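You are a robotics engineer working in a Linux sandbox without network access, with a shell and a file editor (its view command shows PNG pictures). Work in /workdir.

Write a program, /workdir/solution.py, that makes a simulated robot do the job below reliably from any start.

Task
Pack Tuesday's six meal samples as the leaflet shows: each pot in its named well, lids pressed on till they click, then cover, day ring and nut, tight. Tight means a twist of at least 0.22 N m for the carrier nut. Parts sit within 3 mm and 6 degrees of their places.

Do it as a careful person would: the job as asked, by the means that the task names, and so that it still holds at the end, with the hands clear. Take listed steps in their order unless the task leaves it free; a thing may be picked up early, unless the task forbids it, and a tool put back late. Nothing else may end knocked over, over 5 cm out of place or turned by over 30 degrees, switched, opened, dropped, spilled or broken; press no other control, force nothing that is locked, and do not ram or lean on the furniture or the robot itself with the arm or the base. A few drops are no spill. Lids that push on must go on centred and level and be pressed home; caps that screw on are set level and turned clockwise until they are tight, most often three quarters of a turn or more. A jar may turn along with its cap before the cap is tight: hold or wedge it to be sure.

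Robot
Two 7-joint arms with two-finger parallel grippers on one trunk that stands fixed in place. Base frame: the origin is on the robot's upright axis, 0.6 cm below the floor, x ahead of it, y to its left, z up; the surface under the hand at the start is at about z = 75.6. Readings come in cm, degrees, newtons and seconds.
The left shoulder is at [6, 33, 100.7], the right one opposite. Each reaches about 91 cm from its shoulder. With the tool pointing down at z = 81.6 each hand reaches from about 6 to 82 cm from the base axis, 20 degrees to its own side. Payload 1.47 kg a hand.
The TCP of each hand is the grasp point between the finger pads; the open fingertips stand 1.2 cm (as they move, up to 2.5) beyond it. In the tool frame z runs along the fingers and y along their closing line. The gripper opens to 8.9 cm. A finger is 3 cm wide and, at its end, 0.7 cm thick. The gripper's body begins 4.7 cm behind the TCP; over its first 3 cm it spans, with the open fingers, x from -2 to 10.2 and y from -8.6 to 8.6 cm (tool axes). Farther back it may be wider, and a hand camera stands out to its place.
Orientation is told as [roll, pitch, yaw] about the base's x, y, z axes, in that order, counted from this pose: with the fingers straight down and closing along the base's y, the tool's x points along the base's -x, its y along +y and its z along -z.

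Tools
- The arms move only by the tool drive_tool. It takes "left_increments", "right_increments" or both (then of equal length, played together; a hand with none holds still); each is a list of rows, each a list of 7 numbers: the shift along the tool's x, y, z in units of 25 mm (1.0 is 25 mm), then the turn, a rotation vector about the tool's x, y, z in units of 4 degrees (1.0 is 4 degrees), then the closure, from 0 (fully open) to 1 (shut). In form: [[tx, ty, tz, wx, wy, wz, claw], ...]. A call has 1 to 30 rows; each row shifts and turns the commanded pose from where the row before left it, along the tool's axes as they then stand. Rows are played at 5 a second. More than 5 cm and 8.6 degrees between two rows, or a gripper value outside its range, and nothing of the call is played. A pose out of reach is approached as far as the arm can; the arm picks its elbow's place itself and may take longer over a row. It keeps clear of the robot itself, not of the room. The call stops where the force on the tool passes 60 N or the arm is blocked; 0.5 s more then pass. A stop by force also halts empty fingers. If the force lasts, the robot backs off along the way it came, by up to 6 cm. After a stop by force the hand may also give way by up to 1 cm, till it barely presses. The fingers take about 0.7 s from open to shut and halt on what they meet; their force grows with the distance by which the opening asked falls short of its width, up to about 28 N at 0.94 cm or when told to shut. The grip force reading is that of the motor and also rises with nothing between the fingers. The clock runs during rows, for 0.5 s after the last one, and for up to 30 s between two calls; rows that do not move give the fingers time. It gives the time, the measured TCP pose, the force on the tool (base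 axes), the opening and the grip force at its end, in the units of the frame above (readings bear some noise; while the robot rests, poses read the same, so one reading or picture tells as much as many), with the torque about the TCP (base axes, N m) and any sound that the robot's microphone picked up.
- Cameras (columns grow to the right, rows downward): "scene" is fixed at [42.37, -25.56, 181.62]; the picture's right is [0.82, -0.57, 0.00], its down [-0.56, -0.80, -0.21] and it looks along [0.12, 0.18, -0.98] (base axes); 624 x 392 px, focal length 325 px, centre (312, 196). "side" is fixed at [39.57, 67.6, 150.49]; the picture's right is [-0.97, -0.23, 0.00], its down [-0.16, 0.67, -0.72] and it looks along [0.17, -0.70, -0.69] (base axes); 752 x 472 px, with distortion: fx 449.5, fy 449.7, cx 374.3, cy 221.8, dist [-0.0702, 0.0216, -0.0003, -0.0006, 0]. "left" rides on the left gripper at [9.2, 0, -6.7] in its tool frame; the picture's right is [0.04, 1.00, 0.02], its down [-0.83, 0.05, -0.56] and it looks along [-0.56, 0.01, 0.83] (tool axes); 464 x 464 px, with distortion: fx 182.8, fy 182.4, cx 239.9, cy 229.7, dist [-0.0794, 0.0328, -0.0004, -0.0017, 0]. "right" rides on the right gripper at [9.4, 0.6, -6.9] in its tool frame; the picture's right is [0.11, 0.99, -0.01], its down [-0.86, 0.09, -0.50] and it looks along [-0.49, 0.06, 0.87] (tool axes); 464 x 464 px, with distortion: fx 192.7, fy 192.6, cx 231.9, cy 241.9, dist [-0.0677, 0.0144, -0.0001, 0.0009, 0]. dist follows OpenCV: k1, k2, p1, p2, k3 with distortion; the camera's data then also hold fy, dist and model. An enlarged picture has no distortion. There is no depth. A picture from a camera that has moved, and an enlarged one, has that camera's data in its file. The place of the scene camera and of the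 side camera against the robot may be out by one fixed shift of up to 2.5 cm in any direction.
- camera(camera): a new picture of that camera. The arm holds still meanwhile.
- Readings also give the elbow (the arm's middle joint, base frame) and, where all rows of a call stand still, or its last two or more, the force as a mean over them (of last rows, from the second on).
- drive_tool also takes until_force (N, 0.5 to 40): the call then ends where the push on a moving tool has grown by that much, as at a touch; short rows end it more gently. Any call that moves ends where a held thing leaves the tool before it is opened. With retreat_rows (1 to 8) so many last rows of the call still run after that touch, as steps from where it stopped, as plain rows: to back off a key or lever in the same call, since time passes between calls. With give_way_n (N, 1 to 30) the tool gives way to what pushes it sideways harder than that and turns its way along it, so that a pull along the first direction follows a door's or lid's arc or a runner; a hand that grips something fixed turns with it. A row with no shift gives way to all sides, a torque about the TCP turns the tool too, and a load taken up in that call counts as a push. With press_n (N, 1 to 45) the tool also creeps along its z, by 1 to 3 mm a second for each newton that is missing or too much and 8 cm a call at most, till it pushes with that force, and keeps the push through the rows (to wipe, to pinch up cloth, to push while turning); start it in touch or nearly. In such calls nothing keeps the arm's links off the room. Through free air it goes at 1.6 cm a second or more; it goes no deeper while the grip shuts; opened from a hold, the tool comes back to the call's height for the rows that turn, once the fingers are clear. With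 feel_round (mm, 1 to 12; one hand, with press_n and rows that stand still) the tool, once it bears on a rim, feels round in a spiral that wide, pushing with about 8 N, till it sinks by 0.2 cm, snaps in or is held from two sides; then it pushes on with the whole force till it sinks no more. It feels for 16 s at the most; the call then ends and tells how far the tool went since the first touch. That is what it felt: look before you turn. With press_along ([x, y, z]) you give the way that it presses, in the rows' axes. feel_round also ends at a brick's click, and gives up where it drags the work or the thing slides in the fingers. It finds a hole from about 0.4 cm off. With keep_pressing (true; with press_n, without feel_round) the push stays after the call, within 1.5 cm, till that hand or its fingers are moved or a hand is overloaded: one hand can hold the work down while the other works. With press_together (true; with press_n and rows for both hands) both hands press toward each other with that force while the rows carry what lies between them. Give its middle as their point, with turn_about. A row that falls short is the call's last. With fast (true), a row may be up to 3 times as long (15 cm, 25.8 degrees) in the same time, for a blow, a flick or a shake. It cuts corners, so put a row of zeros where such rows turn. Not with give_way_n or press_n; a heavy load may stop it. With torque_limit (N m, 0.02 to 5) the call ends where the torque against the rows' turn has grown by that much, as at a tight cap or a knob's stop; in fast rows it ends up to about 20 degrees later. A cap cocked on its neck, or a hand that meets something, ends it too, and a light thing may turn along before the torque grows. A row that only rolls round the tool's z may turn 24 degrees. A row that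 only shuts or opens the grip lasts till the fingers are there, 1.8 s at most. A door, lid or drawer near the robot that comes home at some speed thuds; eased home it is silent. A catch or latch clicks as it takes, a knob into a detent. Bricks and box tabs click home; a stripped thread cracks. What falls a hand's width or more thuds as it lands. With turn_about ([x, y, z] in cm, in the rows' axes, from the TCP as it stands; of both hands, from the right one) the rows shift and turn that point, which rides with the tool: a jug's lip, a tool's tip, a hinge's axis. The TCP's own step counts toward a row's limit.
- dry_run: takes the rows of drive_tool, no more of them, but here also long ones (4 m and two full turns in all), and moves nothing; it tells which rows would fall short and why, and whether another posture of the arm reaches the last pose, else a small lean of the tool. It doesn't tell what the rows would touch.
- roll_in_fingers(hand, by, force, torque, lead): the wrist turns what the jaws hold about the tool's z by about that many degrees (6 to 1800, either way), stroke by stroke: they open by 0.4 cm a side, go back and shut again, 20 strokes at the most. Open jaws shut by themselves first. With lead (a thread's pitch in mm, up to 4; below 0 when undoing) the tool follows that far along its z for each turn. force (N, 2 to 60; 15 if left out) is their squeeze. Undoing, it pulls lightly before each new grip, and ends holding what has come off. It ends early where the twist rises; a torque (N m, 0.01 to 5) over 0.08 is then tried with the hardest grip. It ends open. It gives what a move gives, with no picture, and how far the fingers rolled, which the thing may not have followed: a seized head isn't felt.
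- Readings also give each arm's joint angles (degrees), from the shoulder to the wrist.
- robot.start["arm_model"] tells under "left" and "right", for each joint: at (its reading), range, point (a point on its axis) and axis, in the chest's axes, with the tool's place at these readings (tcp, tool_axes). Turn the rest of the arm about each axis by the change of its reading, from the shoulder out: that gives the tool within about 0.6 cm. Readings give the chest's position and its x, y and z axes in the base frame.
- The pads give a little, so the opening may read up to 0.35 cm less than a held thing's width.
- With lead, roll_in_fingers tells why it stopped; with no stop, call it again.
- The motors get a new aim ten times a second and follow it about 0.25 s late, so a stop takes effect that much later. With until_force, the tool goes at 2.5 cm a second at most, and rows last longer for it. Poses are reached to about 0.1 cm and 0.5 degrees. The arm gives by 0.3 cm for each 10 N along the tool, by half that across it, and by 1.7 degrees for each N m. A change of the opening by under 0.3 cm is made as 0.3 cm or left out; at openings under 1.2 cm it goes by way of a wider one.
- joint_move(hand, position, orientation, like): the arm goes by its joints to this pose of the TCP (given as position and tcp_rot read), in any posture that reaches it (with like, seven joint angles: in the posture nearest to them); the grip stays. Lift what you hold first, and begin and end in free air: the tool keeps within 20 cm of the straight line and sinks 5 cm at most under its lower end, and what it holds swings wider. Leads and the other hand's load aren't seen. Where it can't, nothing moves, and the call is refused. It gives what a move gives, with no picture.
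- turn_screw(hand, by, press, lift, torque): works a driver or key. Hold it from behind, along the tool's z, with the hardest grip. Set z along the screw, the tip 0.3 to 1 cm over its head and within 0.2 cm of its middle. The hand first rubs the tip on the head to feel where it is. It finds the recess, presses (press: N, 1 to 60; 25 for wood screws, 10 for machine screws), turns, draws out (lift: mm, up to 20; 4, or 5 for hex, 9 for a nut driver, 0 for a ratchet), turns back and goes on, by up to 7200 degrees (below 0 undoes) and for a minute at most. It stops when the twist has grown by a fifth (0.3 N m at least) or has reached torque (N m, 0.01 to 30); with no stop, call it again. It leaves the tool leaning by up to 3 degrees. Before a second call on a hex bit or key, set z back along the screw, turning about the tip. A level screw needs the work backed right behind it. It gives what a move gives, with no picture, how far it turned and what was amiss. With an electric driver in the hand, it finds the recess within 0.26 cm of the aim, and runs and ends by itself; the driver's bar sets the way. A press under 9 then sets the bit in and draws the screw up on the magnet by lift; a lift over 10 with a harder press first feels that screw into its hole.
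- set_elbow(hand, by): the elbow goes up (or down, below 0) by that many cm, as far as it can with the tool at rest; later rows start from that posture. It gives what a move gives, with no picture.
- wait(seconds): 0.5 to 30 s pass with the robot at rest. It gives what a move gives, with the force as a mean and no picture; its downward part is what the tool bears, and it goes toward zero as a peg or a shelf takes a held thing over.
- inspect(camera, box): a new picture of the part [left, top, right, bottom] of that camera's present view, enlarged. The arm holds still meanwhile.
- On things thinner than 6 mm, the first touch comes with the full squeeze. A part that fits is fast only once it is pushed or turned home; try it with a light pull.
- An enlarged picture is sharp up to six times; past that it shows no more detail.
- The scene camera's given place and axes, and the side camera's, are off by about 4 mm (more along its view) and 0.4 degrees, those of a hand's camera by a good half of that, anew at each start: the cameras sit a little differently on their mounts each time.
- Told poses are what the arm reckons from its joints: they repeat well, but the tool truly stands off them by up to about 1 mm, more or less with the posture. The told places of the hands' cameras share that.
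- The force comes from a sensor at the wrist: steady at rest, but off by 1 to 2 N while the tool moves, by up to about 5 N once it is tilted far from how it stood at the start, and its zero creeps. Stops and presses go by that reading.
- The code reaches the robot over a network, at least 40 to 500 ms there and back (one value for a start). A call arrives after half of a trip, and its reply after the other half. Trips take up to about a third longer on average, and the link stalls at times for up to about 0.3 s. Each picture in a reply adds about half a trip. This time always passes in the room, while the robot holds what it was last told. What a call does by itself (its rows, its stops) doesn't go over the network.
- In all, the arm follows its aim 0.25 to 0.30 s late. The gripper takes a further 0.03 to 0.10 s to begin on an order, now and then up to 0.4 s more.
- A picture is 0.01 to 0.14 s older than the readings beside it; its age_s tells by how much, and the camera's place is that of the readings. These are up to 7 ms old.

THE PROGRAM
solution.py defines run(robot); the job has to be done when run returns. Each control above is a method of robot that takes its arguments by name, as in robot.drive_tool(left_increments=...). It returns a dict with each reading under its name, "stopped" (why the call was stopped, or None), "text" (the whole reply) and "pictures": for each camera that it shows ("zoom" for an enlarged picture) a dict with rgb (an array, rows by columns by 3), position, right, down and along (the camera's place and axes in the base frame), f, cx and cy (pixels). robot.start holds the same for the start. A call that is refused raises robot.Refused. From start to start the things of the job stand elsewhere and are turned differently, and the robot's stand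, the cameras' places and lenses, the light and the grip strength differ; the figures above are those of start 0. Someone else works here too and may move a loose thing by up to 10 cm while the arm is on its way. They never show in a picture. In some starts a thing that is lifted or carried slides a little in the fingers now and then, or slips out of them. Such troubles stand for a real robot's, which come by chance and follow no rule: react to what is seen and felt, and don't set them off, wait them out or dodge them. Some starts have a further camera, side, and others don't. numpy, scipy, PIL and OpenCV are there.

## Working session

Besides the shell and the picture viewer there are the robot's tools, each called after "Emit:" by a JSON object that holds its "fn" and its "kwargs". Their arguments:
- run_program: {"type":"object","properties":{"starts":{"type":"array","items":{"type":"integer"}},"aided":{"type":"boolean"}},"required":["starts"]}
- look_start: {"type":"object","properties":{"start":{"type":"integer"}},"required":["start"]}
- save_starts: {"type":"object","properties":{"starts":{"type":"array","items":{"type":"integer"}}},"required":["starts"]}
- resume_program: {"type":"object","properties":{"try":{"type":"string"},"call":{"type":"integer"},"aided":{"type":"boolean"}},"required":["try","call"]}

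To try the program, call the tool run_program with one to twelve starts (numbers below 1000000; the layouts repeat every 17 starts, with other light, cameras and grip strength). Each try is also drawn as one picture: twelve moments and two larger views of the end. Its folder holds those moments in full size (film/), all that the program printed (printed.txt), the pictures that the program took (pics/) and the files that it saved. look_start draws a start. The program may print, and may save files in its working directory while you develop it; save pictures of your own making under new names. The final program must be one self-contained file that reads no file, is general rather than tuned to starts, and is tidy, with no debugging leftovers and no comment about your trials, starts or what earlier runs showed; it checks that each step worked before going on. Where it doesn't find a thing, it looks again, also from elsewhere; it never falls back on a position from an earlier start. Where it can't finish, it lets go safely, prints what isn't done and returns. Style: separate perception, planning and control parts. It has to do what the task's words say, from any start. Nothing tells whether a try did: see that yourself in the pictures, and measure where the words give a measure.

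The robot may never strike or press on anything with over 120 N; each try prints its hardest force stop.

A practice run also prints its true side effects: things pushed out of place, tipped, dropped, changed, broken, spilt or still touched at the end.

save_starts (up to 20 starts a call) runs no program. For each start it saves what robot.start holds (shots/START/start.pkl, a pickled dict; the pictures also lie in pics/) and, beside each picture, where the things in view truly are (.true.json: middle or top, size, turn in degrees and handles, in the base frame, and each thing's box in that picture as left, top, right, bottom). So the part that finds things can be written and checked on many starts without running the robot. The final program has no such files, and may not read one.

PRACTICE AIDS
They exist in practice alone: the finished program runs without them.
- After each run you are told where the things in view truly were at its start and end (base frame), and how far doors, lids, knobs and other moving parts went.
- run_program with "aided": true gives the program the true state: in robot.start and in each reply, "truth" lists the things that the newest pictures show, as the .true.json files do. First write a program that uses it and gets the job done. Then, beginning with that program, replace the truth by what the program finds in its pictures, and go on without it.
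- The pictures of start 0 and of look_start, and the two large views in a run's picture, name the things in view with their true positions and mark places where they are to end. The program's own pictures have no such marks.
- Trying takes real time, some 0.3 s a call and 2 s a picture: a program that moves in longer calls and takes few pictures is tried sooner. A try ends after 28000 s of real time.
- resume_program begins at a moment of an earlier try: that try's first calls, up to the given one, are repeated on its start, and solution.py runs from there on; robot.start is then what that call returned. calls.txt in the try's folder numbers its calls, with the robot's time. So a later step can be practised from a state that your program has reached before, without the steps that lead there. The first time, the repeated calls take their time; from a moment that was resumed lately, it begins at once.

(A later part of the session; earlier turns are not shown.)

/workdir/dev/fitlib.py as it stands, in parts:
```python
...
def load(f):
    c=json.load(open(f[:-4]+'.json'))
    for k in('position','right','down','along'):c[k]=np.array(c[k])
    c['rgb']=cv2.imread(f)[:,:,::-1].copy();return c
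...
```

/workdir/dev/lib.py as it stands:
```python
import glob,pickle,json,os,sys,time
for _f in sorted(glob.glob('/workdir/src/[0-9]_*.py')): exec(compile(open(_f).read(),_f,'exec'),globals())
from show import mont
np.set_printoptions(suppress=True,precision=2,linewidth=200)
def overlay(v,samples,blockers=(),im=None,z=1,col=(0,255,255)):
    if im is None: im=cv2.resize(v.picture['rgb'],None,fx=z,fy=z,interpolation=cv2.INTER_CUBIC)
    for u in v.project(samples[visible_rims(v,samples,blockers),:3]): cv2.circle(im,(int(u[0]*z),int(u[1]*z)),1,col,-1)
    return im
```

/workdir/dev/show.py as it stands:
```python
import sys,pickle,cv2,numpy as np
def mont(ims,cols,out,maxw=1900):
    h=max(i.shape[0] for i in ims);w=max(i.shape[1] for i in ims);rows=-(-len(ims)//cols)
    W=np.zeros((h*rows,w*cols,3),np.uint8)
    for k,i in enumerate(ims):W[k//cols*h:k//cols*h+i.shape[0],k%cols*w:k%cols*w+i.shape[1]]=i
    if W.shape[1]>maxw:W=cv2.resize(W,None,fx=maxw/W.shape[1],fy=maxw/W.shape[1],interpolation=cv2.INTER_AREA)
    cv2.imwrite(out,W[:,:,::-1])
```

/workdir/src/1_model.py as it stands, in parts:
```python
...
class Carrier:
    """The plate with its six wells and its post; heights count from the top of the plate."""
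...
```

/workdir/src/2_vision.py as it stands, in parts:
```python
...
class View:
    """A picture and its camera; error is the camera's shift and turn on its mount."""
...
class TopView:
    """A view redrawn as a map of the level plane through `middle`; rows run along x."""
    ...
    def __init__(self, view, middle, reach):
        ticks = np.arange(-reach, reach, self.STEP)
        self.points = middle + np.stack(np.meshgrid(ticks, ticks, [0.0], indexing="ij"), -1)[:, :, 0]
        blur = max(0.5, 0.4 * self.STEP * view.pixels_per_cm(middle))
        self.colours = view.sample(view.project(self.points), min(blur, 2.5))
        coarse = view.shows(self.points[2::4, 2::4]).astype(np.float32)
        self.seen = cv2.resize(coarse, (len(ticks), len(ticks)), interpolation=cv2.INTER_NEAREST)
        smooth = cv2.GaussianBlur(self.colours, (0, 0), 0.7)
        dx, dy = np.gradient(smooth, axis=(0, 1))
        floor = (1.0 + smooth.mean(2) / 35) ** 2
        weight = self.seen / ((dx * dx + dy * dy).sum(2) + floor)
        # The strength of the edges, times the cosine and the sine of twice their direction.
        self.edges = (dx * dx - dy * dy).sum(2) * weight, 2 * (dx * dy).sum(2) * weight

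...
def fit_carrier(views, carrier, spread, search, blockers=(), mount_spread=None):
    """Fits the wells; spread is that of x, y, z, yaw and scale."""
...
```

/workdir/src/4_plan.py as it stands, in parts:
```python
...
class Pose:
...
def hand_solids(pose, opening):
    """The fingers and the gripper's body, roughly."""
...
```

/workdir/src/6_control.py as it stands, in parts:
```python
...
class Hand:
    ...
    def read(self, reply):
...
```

Emit:
{"fn": "run_program", "kwargs": {"starts": [17,18,19,20,21,22,24,26,27,28,29,30], "aided": true}}

```text
start 17: the program ran to its end; ended at 72 s after 34 calls; force stops 0; side effects: none; picture: runs/009_start17/film.png
truly, at the start (base frame, cm): sample carrier middle [62.3, -3.1, 81.9], turned -98.0 degrees; soup sample pot middle [59.2, -29.2, 79.1], turned -14.0 degrees; stew sample pot middle [62.4, 28.2, 79.1], turned 115.0 degrees; peas sample pot middle [61.2, 21.2, 79.1], turned 69.0 degrees; mash sample pot middle [57.7, -19.3, 79.1], turned 122.0 degrees; carrots sample pot middle [59.5, 13.5, 79.1], turned 99.0 degrees; berries sample pot middle [59.6, -36.0, 79.1], turned -124.0 degrees; carrier cover middle [74.6, 16.6, 77.0], turned 121.0 degrees; tuesday ring middle [66.3, -29.8, 76.7], turned -25.0 degrees; sample lid middle [52.7, 16.2, 76.9], turned -68.0 degrees; sample lid middle [51.9, 33.0, 76.9], turned -55.0 degrees; sample lid middle [54.1, 24.0, 76.9], turned -26.0 degrees; sample lid middle [47.2, -37.1, 76.9], turned -76.0 degrees; sample lid middle [48.4, -20.2, 76.9], turned -153.0 degrees; sample lid middle [48.8, -29.7, 76.9], turned -55.0 degrees; carrier nut middle [77.0, -22.6, 77.0], turned -87.0 degrees
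truly, at the end (base frame, cm): sample carrier middle [62.3, -3.1, 81.9], turned -98.0 degrees; soup sample pot middle [59.2, -29.2, 79.1], turned -14.0 degrees; stew sample pot middle [62.4, 28.2, 79.1], turned 115.0 degrees; peas sample pot middle [61.2, 21.2, 79.1], turned 69.0 degrees; mash sample pot middle [57.7, -19.3, 79.1], turned 122.0 degrees; carrots sample pot middle [59.5, 13.5, 79.1], turned 99.0 degrees; berries sample pot middle [59.6, -36.0, 79.1], turned -124.0 degrees; carrier cover middle [74.6, 16.6, 77.0], turned 121.0 degrees; tuesday ring middle [66.3, -29.8, 76.7], turned -25.0 degrees; sample lid middle [52.7, 16.2, 76.9], turned -68.0 degrees; sample lid middle [51.9, 33.0, 76.9], turned -55.0 degrees; sample lid middle [54.1, 24.0, 76.9], turned -26.0 degrees; sample lid middle [47.2, -37.1, 76.9], turned -76.0 degrees; sample lid middle [48.4, -20.2, 76.9], turned -153.0 degrees; sample lid middle [48.8, -29.7, 76.9], turned -55.0 degrees; carrier nut middle [77.0, -22.6, 77.0], turned -87.0 degrees
l [62.26 -3.15 76.86] 21.6 1.0027 [-0.05  0.06  0.    0.22 -0.09 -0.03] 0.9
r [62.22 -3.11 76.86] 21.6 1.002 [-0.12 -0.26  0.1  -0.1  -0.12  0.27] 0.86

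start 18: the program ran to its end; ended at 66 s after 34 calls; force stops 0; side effects: none; picture: runs/009_start18/film.png
truly, at the start (base frame, cm): sample carrier middle [57.4, 19.5, 80.0], turned -73.0 degrees; soup sample pot middle [50.1, 1.3, 77.4], turned -102.0 degrees; stew sample pot middle [50.7, -6.5, 77.4], turned -3.0 degrees; peas sample pot middle [47.4, 43.9, 77.4], turned -148.0 degrees; mash sample pot middle [50.8, -14.1, 77.4], turned 36.0 degrees; carrots sample pot middle [49.0, 33.3, 77.4], turned 83.0 degrees; berries sample pot middle [49.1, 50.5, 77.4], turned -39.0 degrees; carrier cover middle [59.6, 43.7, 75.6], turned -35.0 degrees; tuesday ring middle [61.3, -5.5, 75.3], turned 168.0 degrees; sample lid middle [42.4, 33.2, 75.5], turned 136.0 degrees; sample lid middle [39.8, 50.8, 75.5], turned 106.0 degrees; sample lid middle [41.1, 40.8, 75.5], turned -74.0 degrees; sample lid middle [43.4, -14.9, 75.5], turned 3.0 degrees; sample lid middle [42.5, 1.8, 75.5], turned 146.0 degrees; sample lid middle [42.3, -6.3, 75.5], turned -116.0 degrees; carrier nut middle [66.9, 0.6, 75.6], turned 176.0 degrees
truly, at the end (base frame, cm): sample carrier middle [57.4, 19.5, 80.0], turned -73.0 degrees; soup sample pot middle [50.1, 1.3, 77.4], turned -102.0 degrees; stew sample pot middle [50.7, -6.5, 77.4], turned -3.0 degrees; peas sample pot middle [47.4, 43.9, 77.4], turned -148.0 degrees; mash sample pot middle [50.8, -14.1, 77.4], turned 36.0 degrees; carrots sample pot middle [49.0, 33.3, 77.4], turned 83.0 degrees; berries sample pot middle [49.1, 50.5, 77.4], turned -39.0 degrees; carrier cover middle [59.6, 43.7, 75.6], turned -35.0 degrees; tuesday ring middle [61.3, -5.5, 75.3], turned 168.0 degrees; sample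 lid middle [42.4, 33.2, 75.5], turned 136.0 degrees; sample lid middle [39.8, 50.8, 75.5], turned 106.0 degrees; sample lid middle [41.1, 40.8, 75.5], turned -74.0 degrees; sample lid middle [43.4, -14.9, 75.5], turned 3.0 degrees; sample lid middle [42.5, 1.8, 75.5], turned 146.0 degrees; sample lid middle [42.3, -6.3, 75.5], turned -116.0 degrees; carrier nut middle [66.9, 0.6, 75.6], turned 176.0 degrees
l [57.47 19.45 75.49] 47.4 0.9229 [ 0.05  0.16  0.01 -0.03  0.29  0.  ] 0.91
r [57.44 19.54 75.58] 47.3 0.9242 [-0.19  0.51  0.38  0.38  0.24 -0.07] 0.83

start 19: the program ran to its end; ended at 64 s after 34 calls; force stops 0; side effects: none; picture: runs/009_start19/film.png
truly, at the start (base frame, cm): sample carrier middle [46.7, 13.0, 81.5], turned -84.0 degrees; soup sample pot middle [48.5, 37.5, 78.8], turned -133.0 degrees; stew sample pot middle [50.1, 29.4, 78.8], turned -177.0 degrees; peas sample pot middle [48.9, -5.0, 78.8], turned -18.0 degrees; mash sample pot middle [49.5, -20.7, 78.8], turned 52.0 degrees; carrots sample pot middle [47.3, -12.8, 78.8], turned 156.0 degrees; berries sample pot middle [49.3, 47.4, 78.8], turned -23.0 degrees; carrier cover middle [59.7, 35.2, 77.0], turned 96.0 degrees; tuesday ring middle [57.7, -12.2, 76.7], turned -157.0 degrees; sample lid middle [39.7, 31.9, 76.9], turned -86.0 degrees; sample lid middle [41.3, 45.5, 76.9], turned 152.0 degrees; sample lid middle [39.3, 38.8, 76.9], turned 86.0 degrees; sample lid middle [41.1, -21.3, 76.9], turned 88.0 degrees; sample lid middle [40.5, -3.9, 76.9], turned 38.0 degrees; sample lid middle [39.9, -13.8, 76.9], turned -179.0 degrees; carrier nut middle [61.0, -6.2, 77.0], turned 141.0 degrees
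truly, at the end (base frame, cm): sample carrier middle [46.7, 13.0, 81.5], turned -84.0 degrees; soup sample pot middle [48.5, 37.5, 78.8], turned -133.0 degrees; stew sample pot middle [50.1, 29.4, 78.8], turned -177.0 degrees; peas sample pot middle [48.9, -5.0, 78.8], turned -18.0 degrees; mash sample pot middle [49.5, -20.7, 78.8], turned 52.0 degrees; carrots sample pot middle [47.3, -12.8, 78.8], turned 156.0 degrees; berries sample pot middle [49.3, 47.4, 78.8], turned -23.0 degrees; carrier cover middle [59.7, 35.2, 77.0], turned 96.0 degrees; tuesday ring middle [57.7, -12.2, 76.7], turned -157.0 degrees; sample lid middle [39.7, 31.9, 76.9], turned -86.0 degrees; sample lid middle [41.3, 45.5, 76.9], turned 152.0 degrees; sample lid middle [39.3, 38.8, 76.9], turned 86.0 degrees; sample lid middle [41.1, -21.3, 76.9], turned 88.0 degrees; sample lid middle [40.5, -3.9, 76.9], turned 38.0 degrees; sample lid middle [39.9, -13.8, 76.9], turned -179.0 degrees; carrier nut middle [61.0, -6.2, 77.0], turned 141.0 degrees
l [46.74 13.   77.  ] 35.9 0.9326 [ 0.07  0.11  0.18 -0.08  0.27  0.21] 0.93
r [46.75 13.1  76.62] 35.8 0.9339 [ 0.03 -0.25 -0.08 -0.02  0.19 -0.25] 0.93

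start 20: the program ran to its end; ended at 63 s after 34 calls; force stops 0; side effects: none; picture: runs/009_start20/film.png
truly, at the start (base frame, cm): sample carrier middle [56.3, 1.9, 80.5], turned -108.0 degrees; soup sample pot middle [58.0, 34.2, 77.6], turned -55.0 degrees; stew sample pot middle [55.3, 17.9, 77.6], turned -175.0 degrees; peas sample pot middle [51.8, -24.7, 77.6], turned -2.0 degrees; mash sample pot middle [53.0, -34.7, 77.6], turned 41.0 degrees; carrots sample pot middle [55.0, -15.6, 77.6], turned -8.0 degrees; berries sample pot middle [55.6, 26.1, 77.6], turned 82.0 degrees; carrier cover middle [67.8, 23.1, 75.6], turned -131.0 degrees; tuesday ring middle [61.2, -25.1, 75.3], turned 87.0 degrees; sample lid middle [44.8, 18.1, 75.5], turned 75.0 degrees; sample lid middle [49.0, 36.3, 75.5], turned -125.0 degrees; sample lid middle [48.2, 28.1, 75.5], turned -165.0 degrees; sample lid middle [43.2, -33.9, 75.5], turned -84.0 degrees; sample lid middle [45.5, -15.1, 75.5], turned -55.0 degrees; sample lid middle [44.1, -25.9, 75.5], turned 97.0 degrees; carrier nut middle [72.2, -18.1, 75.6], turned -11.0 degrees
truly, at the end (base frame, cm): sample carrier middle [56.3, 1.9, 80.5], turned -108.0 degrees; soup sample pot middle [58.0, 34.2, 77.6], turned -55.0 degrees; stew sample pot middle [55.3, 17.9, 77.6], turned -175.0 degrees; peas sample pot middle [51.8, -24.7, 77.6], turned -2.0 degrees; mash sample pot middle [53.0, -34.7, 77.6], turned 41.0 degrees; carrots sample pot middle [55.0, -15.6, 77.6], turned -8.0 degrees; berries sample pot middle [55.6, 26.1, 77.6], turned 82.0 degrees; carrier cover middle [67.8, 23.1, 75.6], turned -131.0 degrees; tuesday ring middle [61.2, -25.1, 75.3], turned 87.0 degrees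; sample lid middle [44.8, 18.1, 75.5], turned 75.0 degrees; sample lid middle [49.0, 36.3, 75.5], turned -125.0 degrees; sample lid middle [48.2, 28.1, 75.5], turned -165.0 degrees; sample lid middle [43.2, -33.9, 75.5], turned -84.0 degrees; sample lid middle [45.5, -15.1, 75.5], turned -55.0 degrees; sample lid middle [44.1, -25.9, 75.5], turned 97.0 degrees; carrier nut middle [72.2, -18.1, 75.6], turned -11.0 degrees
l [56.21  1.91 75.51] 11.9 1.0046 [ 0.07 -0.02 -0.01  0.07  0.21 -0.32] 0.89
r [56.22  1.94 75.37] 11.9 1.0048 [ 0.42 -0.34  0.25 -0.2  -0.    0.04] 0.88

start 21: the program ran to its end; ended at 61 s after 34 calls; force stops 0; side effects: none; picture: runs/009_start21/film.png
truly, at the start (base frame, cm): sample carrier middle [64.9, 6.5, 81.2], turned -86.0 degrees; soup sample pot middle [60.9, -21.1, 78.4], turned 126.0 degrees; stew sample pot middle [62.0, -29.9, 78.4], turned 34.0 degrees; peas sample pot middle [64.7, 39.1, 78.4], turned 1.0 degrees; mash sample pot middle [64.5, 22.9, 78.4], turned 118.0 degrees; carrots sample pot middle [62.0, -13.2, 78.4], turned 123.0 degrees; berries sample pot middle [63.8, 31.3, 78.4], turned -74.0 degrees; carrier cover middle [76.4, 27.0, 76.4], turned -47.0 degrees; tuesday ring middle [69.1, -19.2, 76.1], turned -131.0 degrees; sample lid middle [56.3, 26.1, 76.3], turned -68.0 degrees; sample lid middle [55.9, 41.2, 76.3], turned -159.0 degrees; sample lid middle [55.7, 33.9, 76.3], turned -178.0 degrees; sample lid middle [53.6, -29.3, 76.3], turned 57.0 degrees; sample lid middle [50.6, -10.0, 76.3], turned 106.0 degrees; sample lid middle [51.5, -19.1, 76.3], turned -11.0 degrees; carrier nut middle [77.0, -18.0, 76.4], turned -104.0 degrees
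truly, at the end (base frame, cm): sample carrier middle [64.9, 6.5, 81.2], turned -86.0 degrees; soup sample pot middle [60.9, -21.1, 78.4], turned 126.0 degrees; stew sample pot middle [62.0, -29.9, 78.4], turned 34.0 degrees; peas sample pot middle [64.7, 39.1, 78.4], turned 1.0 degrees; mash sample pot middle [64.5, 22.9, 78.4], turned 118.0 degrees; carrots sample pot middle [62.0, -13.2, 78.4], turned 123.0 degrees; berries sample pot middle [63.8, 31.3, 78.4], turned -74.0 degrees; carrier cover middle [76.4, 27.0, 76.4], turned -47.0 degrees; tuesday ring middle [69.1, -19.2, 76.1], turned -131.0 degrees; sample lid middle [56.3, 26.1, 76.3], turned -68.0 degrees; sample lid middle [55.9, 41.2, 76.3], turned -159.0 degrees; sample lid middle [55.7, 33.9, 76.3], turned -178.0 degrees; sample lid middle [53.6, -29.3, 76.3], turned 57.0 degrees; sample lid middle [50.6, -10.0, 76.3], turned 106.0 degrees; sample lid middle [51.5, -19.1, 76.3], turned -11.0 degrees; carrier nut middle [77.0, -18.0, 76.4], turned -104.0 degrees
l [64.97  6.49 76.25] 33.4 0.9974 [ 0.04  0.03 -0.13  0.26  0.23  0.26] 0.93
r [64.99  6.36 76.42] 33.4 0.9997 [-0.12  0.42 -0.51  0.08 -0.1  -0.19] 0.85

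start 22: the program ran to its end; ended at 69 s after 34 calls; force stops 0; side effects: none; picture: runs/009_start22/film.png
truly, at the start (base frame, cm): sample carrier middle [47.5, 8.4, 80.3], turned -101.0 degrees; soup sample pot middle [50.6, -26.8, 77.5], turned -135.0 degrees; stew sample pot middle [44.5, 34.6, 77.5], turned -14.0 degrees; peas sample pot middle [45.3, 42.3, 77.5], turned 157.0 degrees; mash sample pot middle [43.1, 23.6, 77.5], turned -132.0 degrees; carrots sample pot middle [46.3, -9.3, 77.5], turned -140.0 degrees; berries sample pot middle [49.4, -16.5, 77.5], turned -61.0 degrees; carrier cover middle [55.6, 31.7, 75.5], turned 70.0 degrees; tuesday ring middle [56.0, -16.7, 75.2], turned -12.0 degrees; sample lid middle [34.4, 22.9, 75.4], turned -21.0 degrees; sample lid middle [35.0, 40.0, 75.4], turned 39.0 degrees; sample lid middle [34.5, 30.9, 75.4], turned -43.0 degrees; sample lid middle [41.1, -26.9, 75.4], turned 11.0 degrees; sample lid middle [36.7, -10.8, 75.4], turned 160.0 degrees; sample lid middle [40.7, -19.6, 75.4], turned 52.0 degrees; carrier nut middle [64.9, -10.5, 75.5], turned 134.0 degrees
truly, at the end (base frame, cm): sample carrier middle [47.5, 8.4, 80.3], turned -101.0 degrees; soup sample pot middle [50.6, -26.8, 77.5], turned -135.0 degrees; stew sample pot middle [44.5, 34.6, 77.5], turned -14.0 degrees; peas sample pot middle [45.3, 42.3, 77.5], turned 157.0 degrees; mash sample pot middle [43.1, 23.6, 77.5], turned -132.0 degrees; carrots sample pot middle [46.3, -9.3, 77.5], turned -140.0 degrees; berries sample pot middle [49.4, -16.5, 77.5], turned -61.0 degrees; carrier cover middle [55.6, 31.7, 75.5], turned 70.0 degrees; tuesday ring middle [56.0, -16.7, 75.2], turned -12.0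 degrees; sample lid middle [34.4, 22.9, 75.4], turned -21.0 degrees; sample lid middle [35.0, 40.0, 75.4], turned 39.0 degrees; sample lid middle [34.5, 30.9, 75.4], turned -43.0 degrees; sample lid middle [41.1, -26.9, 75.4], turned 11.0 degrees; sample lid middle [36.7, -10.8, 75.4], turned 160.0 degrees; sample lid middle [40.7, -19.6, 75.4], turned 52.0 degrees; carrier nut middle [64.9, -10.5, 75.5], turned 134.0 degrees
l [47.58  8.37 75.6 ] 18.7 0.9892 [-0.03  0.18  0.42  0.36 -0.35  0.19] 0.92
r [47.7   8.43 75.  ] 18.7 0.9986 [ 0.07 -0.29  0.17  0.02 -0.15  0.04] 0.86

start 24: the program ran to its end; ended at 60 s after 34 calls; force stops 0; side effects: none; picture: runs/009_start24/film.png
truly, at the start (base frame, cm): sample carrier middle [62.6, 14.9, 82.3], turned -87.0 degrees; soup sample pot middle [59.1, 30.6, 79.5], turned 74.0 degrees; stew sample pot middle [56.8, 47.3, 79.5], turned -49.0 degrees; peas sample pot middle [60.0, -0.9, 79.5], turned 52.0 degrees; mash sample pot middle [61.2, -18.7, 79.5], turned 69.0 degrees; carrots sample pot middle [61.8, -10.1, 79.5], turned 1.0 degrees; berries sample pot middle [55.9, 38.1, 79.5], turned -95.0 degrees; carrier cover middle [70.4, 41.3, 77.4], turned 101.0 degrees; tuesday ring middle [71.5, -9.3, 77.1], turned -150.0 degrees; sample lid middle [49.5, 30.9, 77.3], turned -153.0 degrees; sample lid middle [46.9, 47.9, 77.3], turned -30.0 degrees; sample lid middle [47.7, 38.1, 77.3], turned 111.0 degrees; sample lid middle [52.8, -20.7, 77.3], turned 116.0 degrees; sample lid middle [50.4, -2.7, 77.3], turned 27.0 degrees; sample lid middle [53.8, -10.6, 77.3], turned 96.0 degrees; carrier nut middle [76.6, -4.4, 77.4], turned 110.0 degrees
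truly, at the end (base frame, cm): sample carrier middle [62.6, 14.9, 82.3], turned -87.0 degrees; soup sample pot middle [59.1, 30.6, 79.5], turned 74.0 degrees; stew sample pot middle [56.8, 47.3, 79.5], turned -49.0 degrees; peas sample pot middle [60.0, -0.9, 79.5], turned 52.0 degrees; mash sample pot middle [61.2, -18.7, 79.5], turned 69.0 degrees; carrots sample pot middle [61.8, -10.1, 79.5], turned 1.0 degrees; berries sample pot middle [55.9, 38.1, 79.5], turned -95.0 degrees; carrier cover middle [70.4, 41.3, 77.4], turned 101.0 degrees; tuesday ring middle [71.5, -9.3, 77.1], turned -150.0 degrees; sample lid middle [49.5, 30.9, 77.3], turned -153.0 degrees; sample lid middle [46.9, 47.9, 77.3], turned -30.0 degrees; sample lid middle [47.7, 38.1, 77.3], turned 111.0 degrees; sample lid middle [52.8, -20.7, 77.3], turned 116.0 degrees; sample lid middle [50.4, -2.7, 77.3], turned 27.0 degrees; sample lid middle [53.8, -10.6, 77.3], turned 96.0 degrees; carrier nut middle [76.6, -4.4, 77.4], turned 110.0 degrees
l [62.58 14.88 77.84] 33.4 1.02 [-0.08  0.08 -0.41 -0.16  0.65 -0.19] 0.86
r [62.55 14.91 77.43] 33.4 1.0164 [ 0.08  0.29 -0.49  0.05  0.22 -0.14] 0.87

start 26: the program ran to its end; ended at 63 s after 34 calls; force stops 0; side effects: none; picture: runs/009_start26/film.png
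truly, at the start (base frame, cm): sample carrier middle [65.6, 12.2, 82.2], turned -85.0 degrees; soup sample pot middle [62.9, -3.7, 79.4], turned -175.0 degrees; stew sample pot middle [60.8, 28.6, 79.4], turned -136.0 degrees; peas sample pot middle [63.3, 38.9, 79.4], turned 121.0 degrees; mash sample pot middle [60.9, 48.4, 79.4], turned 131.0 degrees; carrots sample pot middle [62.0, -12.4, 79.4], turned -135.0 degrees; berries sample pot middle [63.0, -20.1, 79.4], turned -87.0 degrees; carrier cover middle [74.3, 36.5, 77.4], turned -177.0 degrees; tuesday ring middle [69.6, -12.7, 77.1], turned 172.0 degrees; sample lid middle [54.1, 30.3, 77.3], turned -61.0 degrees; sample lid middle [53.9, 46.3, 77.3], turned -170.0 degrees; sample lid middle [54.7, 39.1, 77.3], turned -44.0 degrees; sample lid middle [55.7, -20.9, 77.3], turned -6.0 degrees; sample lid middle [53.3, -5.3, 77.3], turned -37.0 degrees; sample lid middle [52.1, -13.0, 77.3], turned 84.0 degrees; carrier nut middle [76.0, -9.5, 77.4], turned -153.0 degrees
truly, at the end (base frame, cm): sample carrier middle [65.6, 12.2, 82.2], turned -85.0 degrees; soup sample pot middle [62.9, -3.7, 79.4], turned -175.0 degrees; stew sample pot middle [60.8, 28.6, 79.4], turned -136.0 degrees; peas sample pot middle [63.3, 38.9, 79.4], turned 121.0 degrees; mash sample pot middle [60.9, 48.4, 79.4], turned 131.0 degrees; carrots sample pot middle [62.0, -12.4, 79.4], turned -135.0 degrees; berries sample pot middle [63.0, -20.1, 79.4], turned -87.0 degrees; carrier cover middle [74.3, 36.5, 77.4], turned -177.0 degrees; tuesday ring middle [69.6, -12.7, 77.1], turned 172.0 degrees; sample lid middle [54.1, 30.3, 77.3], turned -61.0 degrees; sample lid middle [53.9, 46.3, 77.3], turned -170.0 degrees;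 sample lid middle [54.7, 39.1, 77.3], turned -44.0 degrees; sample lid middle [55.7, -20.9, 77.3], turned -6.0 degrees; sample lid middle [53.3, -5.3, 77.3], turned -37.0 degrees; sample lid middle [52.1, -13.0, 77.3], turned 84.0 degrees; carrier nut middle [76.0, -9.5, 77.4], turned -153.0 degrees
l [65.54 12.31 77.36] 35.1 0.9797 [ 0.15  0.1   0.36  0.13  0.01 -0.19] 0.93
r [65.47 12.19 77.34] 35.1 0.9815 [ 0.08  0.11  0.1   0.12  0.04 -0.12] 0.91

start 27: the program ran to its end; ended at 66 s after 34 calls; force stops 0; side effects: none; picture: runs/009_start27/film.png
truly, at the start (base frame, cm): sample carrier middle [54.6, 9.2, 80.2], turned -98.0 degrees; soup sample pot middle [52.9, -8.3, 77.7], turned -117.0 degrees; stew sample pot middle [49.4, 32.2, 77.7], turned 16.0 degrees; peas sample pot middle [52.4, -15.8, 77.7], turned 3.0 degrees; mash sample pot middle [49.7, 26.3, 77.7], turned -84.0 degrees; carrots sample pot middle [50.1, 42.0, 77.7], turned -71.0 degrees; berries sample pot middle [51.9, -21.7, 77.7], turned -80.0 degrees; carrier cover middle [63.9, 32.5, 75.9], turned -74.0 degrees; tuesday ring middle [59.4, -16.0, 75.6], turned 41.0 degrees; sample lid middle [41.7, 26.3, 75.8], turned 170.0 degrees; sample lid middle [41.7, 40.9, 75.8], turned 59.0 degrees; sample lid middle [43.0, 34.3, 75.8], turned -125.0 degrees; sample lid middle [43.0, -22.7, 75.8], turned 62.0 degrees; sample lid middle [46.8, -9.8, 75.8], turned 33.0 degrees; sample lid middle [45.9, -16.3, 75.8], turned -59.0 degrees; carrier nut middle [65.6, -14.6, 75.9], turned 76.0 degrees
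truly, at the end (base frame, cm): sample carrier middle [54.6, 9.2, 80.2], turned -98.0 degrees; soup sample pot middle [52.9, -8.3, 77.7], turned -117.0 degrees; stew sample pot middle [49.4, 32.2, 77.7], turned 16.0 degrees; peas sample pot middle [52.4, -15.8, 77.7], turned 3.0 degrees; mash sample pot middle [49.7, 26.3, 77.7], turned -84.0 degrees; carrots sample pot middle [50.1, 42.0, 77.7], turned -71.0 degrees; berries sample pot middle [51.9, -21.7, 77.7], turned -80.0 degrees; carrier cover middle [63.9, 32.5, 75.9], turned -74.0 degrees; tuesday ring middle [59.4, -16.0, 75.6], turned 41.0 degrees; sample lid middle [41.7, 26.3, 75.8], turned 170.0 degrees; sample lid middle [41.7, 40.9, 75.8], turned 59.0 degrees; sample lid middle [43.0, 34.3, 75.8], turned -125.0 degrees; sample lid middle [43.0, -22.7, 75.8], turned 62.0 degrees; sample lid middle [46.8, -9.8, 75.8], turned 33.0 degrees; sample lid middle [45.9, -16.3, 75.8], turned -59.0 degrees; carrier nut middle [65.6, -14.6, 75.9], turned 76.0 degrees
l [54.59  9.27 75.74] 21.4 0.8847 [ 0.14  0.09  0.32  0.65 -0.17 -0.25] 0.92
r [54.02  8.92 77.39] 21.6 0.848 [-0.51  0.54 -0.57 -0.07 -0.21  0.02] 0.83

start 28: the program ran to its end; ended at 68 s after 34 calls; force stops 0; side effects: none; picture: runs/009_start28/film.png
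truly, at the start (base frame, cm): sample carrier middle [62.6, 11.5, 82.0], turned -90.0 degrees; soup sample pot middle [59.4, -23.0, 79.2], turned 6.0 degrees; stew sample pot middle [58.3, 44.5, 79.2], turned 133.0 degrees; peas sample pot middle [60.6, 27.2, 79.2], turned -65.0 degrees; mash sample pot middle [61.1, -16.4, 79.2], turned -154.0 degrees; carrots sample pot middle [60.8, -8.2, 79.2], turned 130.0 degrees; berries sample pot middle [60.6, 33.9, 79.2], turned -107.0 degrees; carrier cover middle [72.7, 35.4, 77.2], turned -9.0 degrees; tuesday ring middle [69.5, -16.2, 76.9], turned 24.0 degrees; sample lid middle [52.4, 26.9, 77.1], turned 87.0 degrees; sample lid middle [50.2, 46.6, 77.1], turned -123.0 degrees; sample lid middle [52.0, 36.3, 77.1], turned -41.0 degrees; sample lid middle [51.2, -23.0, 77.1], turned -129.0 degrees; sample lid middle [49.5, -8.2, 77.1], turned 165.0 degrees; sample lid middle [50.6, -15.4, 77.1], turned 27.0 degrees; carrier nut middle [77.7, -11.1, 77.2], turned -23.0 degrees
truly, at the end (base frame, cm): sample carrier middle [62.6, 11.5, 82.0], turned -90.0 degrees; soup sample pot middle [59.4, -23.0, 79.2], turned 6.0 degrees; stew sample pot middle [58.3, 44.5, 79.2], turned 133.0 degrees; peas sample pot middle [60.6, 27.2, 79.2], turned -65.0 degrees; mash sample pot middle [61.1, -16.4, 79.2], turned -154.0 degrees; carrots sample pot middle [60.8, -8.2, 79.2], turned 130.0 degrees; berries sample pot middle [60.6, 33.9, 79.2], turned -107.0 degrees; carrier cover middle [72.7, 35.4, 77.2], turned -9.0 degrees; tuesday ring middle [69.5, -16.2, 76.9], turned 24.0 degrees; sample lid middle [52.4, 26.9, 77.1], turned 87.0 degrees; sample lid middle [50.2, 46.6, 77.1], turned -123.0 degrees; sample lid middle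 [52.0, 36.3, 77.1], turned -41.0 degrees; sample lid middle [51.2, -23.0, 77.1], turned -129.0 degrees; sample lid middle [49.5, -8.2, 77.1], turned 165.0 degrees; sample lid middle [50.6, -15.4, 77.1], turned 27.0 degrees; carrier nut middle [77.7, -11.1, 77.2], turned -23.0 degrees
l [62.52 11.53 77.03] 29.6 0.9981 [ 0.07 -0.   -0.29 -0.08 -0.06  0.  ] 0.92
r [62.61 11.48 76.84] 29.3 1.0029 [ 0.05 -0.07 -0.06  0.23 -0.33 -0.11] 0.84

start 29: the program ran to its end; ended at 64 s after 34 calls; force stops 0; side effects: none; picture: runs/009_start29/film.png
truly, at the start (base frame, cm): sample carrier middle [56.9, 16.1, 81.4], turned -90.0 degrees; soup sample pot middle [54.8, 47.1, 78.9], turned -116.0 degrees; stew sample pot middle [57.1, -17.7, 78.9], turned 140.0 degrees; peas sample pot middle [55.9, -11.8, 78.9], turned -125.0 degrees; mash sample pot middle [56.6, 33.4, 78.9], turned -11.0 degrees; carrots sample pot middle [58.0, -6.3, 78.9], turned -36.0 degrees; berries sample pot middle [54.0, 40.9, 78.9], turned -18.0 degrees; carrier cover middle [65.9, 43.2, 77.1], turned -28.0 degrees; tuesday ring middle [62.5, -11.5, 76.9], turned -71.0 degrees; sample lid middle [48.5, 30.8, 77.0], turned -37.0 degrees; sample lid middle [48.2, 45.0, 77.0], turned 0.0 degrees; sample lid middle [46.7, 38.4, 77.0], turned -54.0 degrees; sample lid middle [48.3, -19.7, 77.0], turned 84.0 degrees; sample lid middle [50.5, -3.0, 77.0], turned 65.0 degrees; sample lid middle [47.6, -12.4, 77.0], turned -59.0 degrees; carrier nut middle [72.0, -8.9, 77.1], turned 137.0 degrees
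truly, at the end (base frame, cm): sample carrier middle [56.9, 16.1, 81.4], turned -90.0 degrees; soup sample pot middle [54.8, 47.1, 78.9], turned -116.0 degrees; stew sample pot middle [57.1, -17.7, 78.9], turned 140.0 degrees; peas sample pot middle [55.9, -11.8, 78.9], turned -125.0 degrees; mash sample pot middle [56.6, 33.4, 78.9], turned -11.0 degrees; carrots sample pot middle [58.0, -6.3, 78.9], turned -36.0 degrees; berries sample pot middle [54.0, 40.9, 78.9], turned -18.0 degrees; carrier cover middle [65.9, 43.2, 77.1], turned -28.0 degrees; tuesday ring middle [62.5, -11.5, 76.9], turned -71.0 degrees; sample lid middle [48.5, 30.8, 77.0], turned -37.0 degrees; sample lid middle [48.2, 45.0, 77.0], turned 0.0 degrees; sample lid middle [46.7, 38.4, 77.0], turned -54.0 degrees; sample lid middle [48.3, -19.7, 77.0], turned 84.0 degrees; sample lid middle [50.5, -3.0, 77.0], turned 65.0 degrees; sample lid middle [47.6, -12.4, 77.0], turned -59.0 degrees; carrier nut middle [72.0, -8.9, 77.1], turned 137.0 degrees
l [56.83 16.06 77.21] 30.5 0.8766 [ 0.28 -0.15  0.59 -0.02 -0.03  0.13] 0.9
r [56.76 15.93 77.64] 30.2 0.8849 [-0.13  0.33 -0.5   0.17 -0.12  0.04] 0.86

start 30: the program ran to its end; ended at 66 s after 34 calls; force stops 0; side effects: none; picture: runs/009_start30/film.png
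truly, at the start (base frame, cm): sample carrier middle [48.8, -3.4, 81.0], turned -101.0 degrees; soup sample pot middle [46.9, -33.9, 78.5], turned -126.0 degrees; stew sample pot middle [45.2, -26.4, 78.5], turned 160.0 degrees; peas sample pot middle [48.5, -19.2, 78.5], turned -120.0 degrees; mash sample pot middle [50.7, 24.1, 78.5], turned 154.0 degrees; carrots sample pot middle [50.0, 15.6, 78.5], turned 165.0 degrees; berries sample pot middle [51.9, 30.5, 78.5], turned -144.0 degrees; carrier cover middle [62.6, 22.5, 76.7], turned 55.0 degrees; tuesday ring middle [55.5, -26.7, 76.4], turned -72.0 degrees; sample lid middle [42.1, 13.5, 76.6], turned 58.0 degrees; sample lid middle [43.6, 31.0, 76.6], turned 112.0 degrees; sample lid middle [43.2, 22.9, 76.6], turned -42.0 degrees; sample lid middle [39.9, -35.2, 76.6], turned -56.0 degrees; sample lid middle [37.6, -19.5, 76.6], turned -12.0 degrees; sample lid middle [37.4, -26.4, 76.6], turned 15.0 degrees; carrier nut middle [60.5, -22.5, 76.7], turned -59.0 degrees
truly, at the end (base frame, cm): sample carrier middle [48.8, -3.4, 81.0], turned -101.0 degrees; soup sample pot middle [46.9, -33.9, 78.5], turned -126.0 degrees; stew sample pot middle [45.2, -26.4, 78.5], turned 160.0 degrees; peas sample pot middle [48.5, -19.2, 78.5], turned -120.0 degrees; mash sample pot middle [50.7, 24.1, 78.5], turned 154.0 degrees; carrots sample pot middle [50.0, 15.6, 78.5], turned 165.0 degrees; berries sample pot middle [51.9, 30.5, 78.5], turned -144.0 degrees; carrier cover middle [62.6, 22.5, 76.7], turned 55.0 degrees; tuesday ring middle [55.5, -26.7, 76.4], turned -72.0 degrees; sample lid middle [42.1, 13.5, 76.6], turned 58.0 degrees; sample lid middle [43.6, 31.0, 76.6], turned 112.0 degrees; sample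 lid middle [43.2, 22.9, 76.6], turned -42.0 degrees; sample lid middle [39.9, -35.2, 76.6], turned -56.0 degrees; sample lid middle [37.6, -19.5, 76.6], turned -12.0 degrees; sample lid middle [37.4, -26.4, 76.6], turned 15.0 degrees; carrier nut middle [60.5, -22.5, 76.7], turned -59.0 degrees
l [48.83 -3.37 76.63] 18.8 0.895 [-0.01  0.13  0.72  0.15 -0.03 -0.06] 0.91
r [48.77 -3.38 76.3 ] 18.8 0.8995 [-0.13  0.14  0.37  0.    0.3   0.27] 0.89
```

```bash
cd /workdir; python - <<'E'
s=open('/workdir/src/2_vision.py').read()
s=s.replace('''        ticks = np.arange(-reach, reach, self.STEP)
        self.points = middle + np.stack(np.meshgrid(ticks, ticks, [0.0], indexing="ij"), -1)[:, :, 0]
''','''        xs, ys = (np.arange(-half, half, self.STEP) for half in np.broadcast_to(reach, 2))
        self.points = middle + np.stack(np.meshgrid(xs, ys, [0.0], indexing="ij"), -1)[:, :, 0]
''').replace("(len(ticks), len(ticks))","(len(ys), len(xs))")
open('/workdir/src/2_vision.py','w').write(s)
E
cat >> dev/lib.py <<'E'
def load9(s):
    d=pickle.load(open(f'/workdir/runs/009_start{s}/data.pkl','rb'));T=d['start']['truth'];ct=[t for t in T if t['name']=='sample carrier'][0]
    c=Carrier(**d['cal']['left'][0]);c.centre[2]=ct['foot_top_z'][0]+1.22*c.scale;V={};R=[]
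    for side in('left','right'):
        mk=lambda tag,e:[View(x['pic'],e,hand_solids(Pose(x['p'],x['R']),x['w'])) for x in d['D'] if x['tag']==tag and x['side']==side]
        c,f=fit_carrier(mk('carrier',np.zeros(6)),c,[1,1,.01,3,.04],.8,mount_spread=[.25]*6);R.append((c,f))
        for tag in('carrier','tray','shelf'):V[tag,side]=mk(tag,f.values[5:])
    return c,V,T,R
S9=[17,18,19,20,21,22,24,26,27,28,29,30]
E
cat > dev/d4.py <<'E'
from lib import *
ims=[]
for s in S9:
    c,V,T,R=load9(s);print(s,round(T[0]['size'][0]/22.4,3),*[f'{c.centre[:2]} {c.scale:.3f} {f.support:.2f}' for c,f in R],'floor',round((T[1]['foot_top_z'][0]-c.table)/c.scale,2))
    if s in(17,22,27,29):
        for side in('left','right'):
            v=V['tray',side][side=='left'];ims.append(cv2.resize(TopView(v,c.centre+[0,26 if side=='left' else -26,0],25).colours[::-1,::-1].astype(np.uint8),(400,400)))
        ims+=[cv2.resize(V['shelf','right'][i].picture['rgb'],(400,400)) for i in(0,1)]
mont(ims,4,'out/m1.png')
E
python dev/d4.py
```

```text
17 1.0 [62.27 -3.15] 1.003 0.90 [62.23 -3.11] 1.002 0.86 floor 0.5
18 0.92 [57.52 19.44] 0.924 0.91 [57.5  19.59] 0.926 0.82 floor 0.54
19 0.933 [46.82 12.97] 0.933 0.93 [46.73 13.07] 0.933 0.93 floor 0.53
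20 1.004 [56.26  1.88] 1.006 0.89 [56.24  1.94] 1.005 0.88 floor 0.59
21 1.0 [65.01  6.48] 0.998 0.93 [65.07  6.41] 1.002 0.85 floor 0.5
22 0.996 [47.69  8.32] 0.991 0.92 [47.65  8.39] 0.997 0.86 floor 0.61
24 1.018 [62.79 14.83] 1.021 0.84 [62.62 14.95] 1.018 0.87 floor 0.57
26 0.982 [65.59 12.3 ] 0.980 0.93 [65.51 12.21] 0.983 0.91 floor 0.51
27 0.884 [54.61  9.26] 0.885 0.92 [54.47  9.23] 0.882 0.88 floor 0.45
28 0.996 [62.55 11.53] 0.998 0.92 [62.59 11.47] 1.002 0.84 floor 0.5
29 0.879 [56.91 16.04] 0.877 0.91 [56.93 16.05] 0.888 0.86 floor 0.45
30 0.897 [48.87 -3.39] 0.895 0.91 [48.72 -3.41] 0.899 0.89 floor 0.56
```

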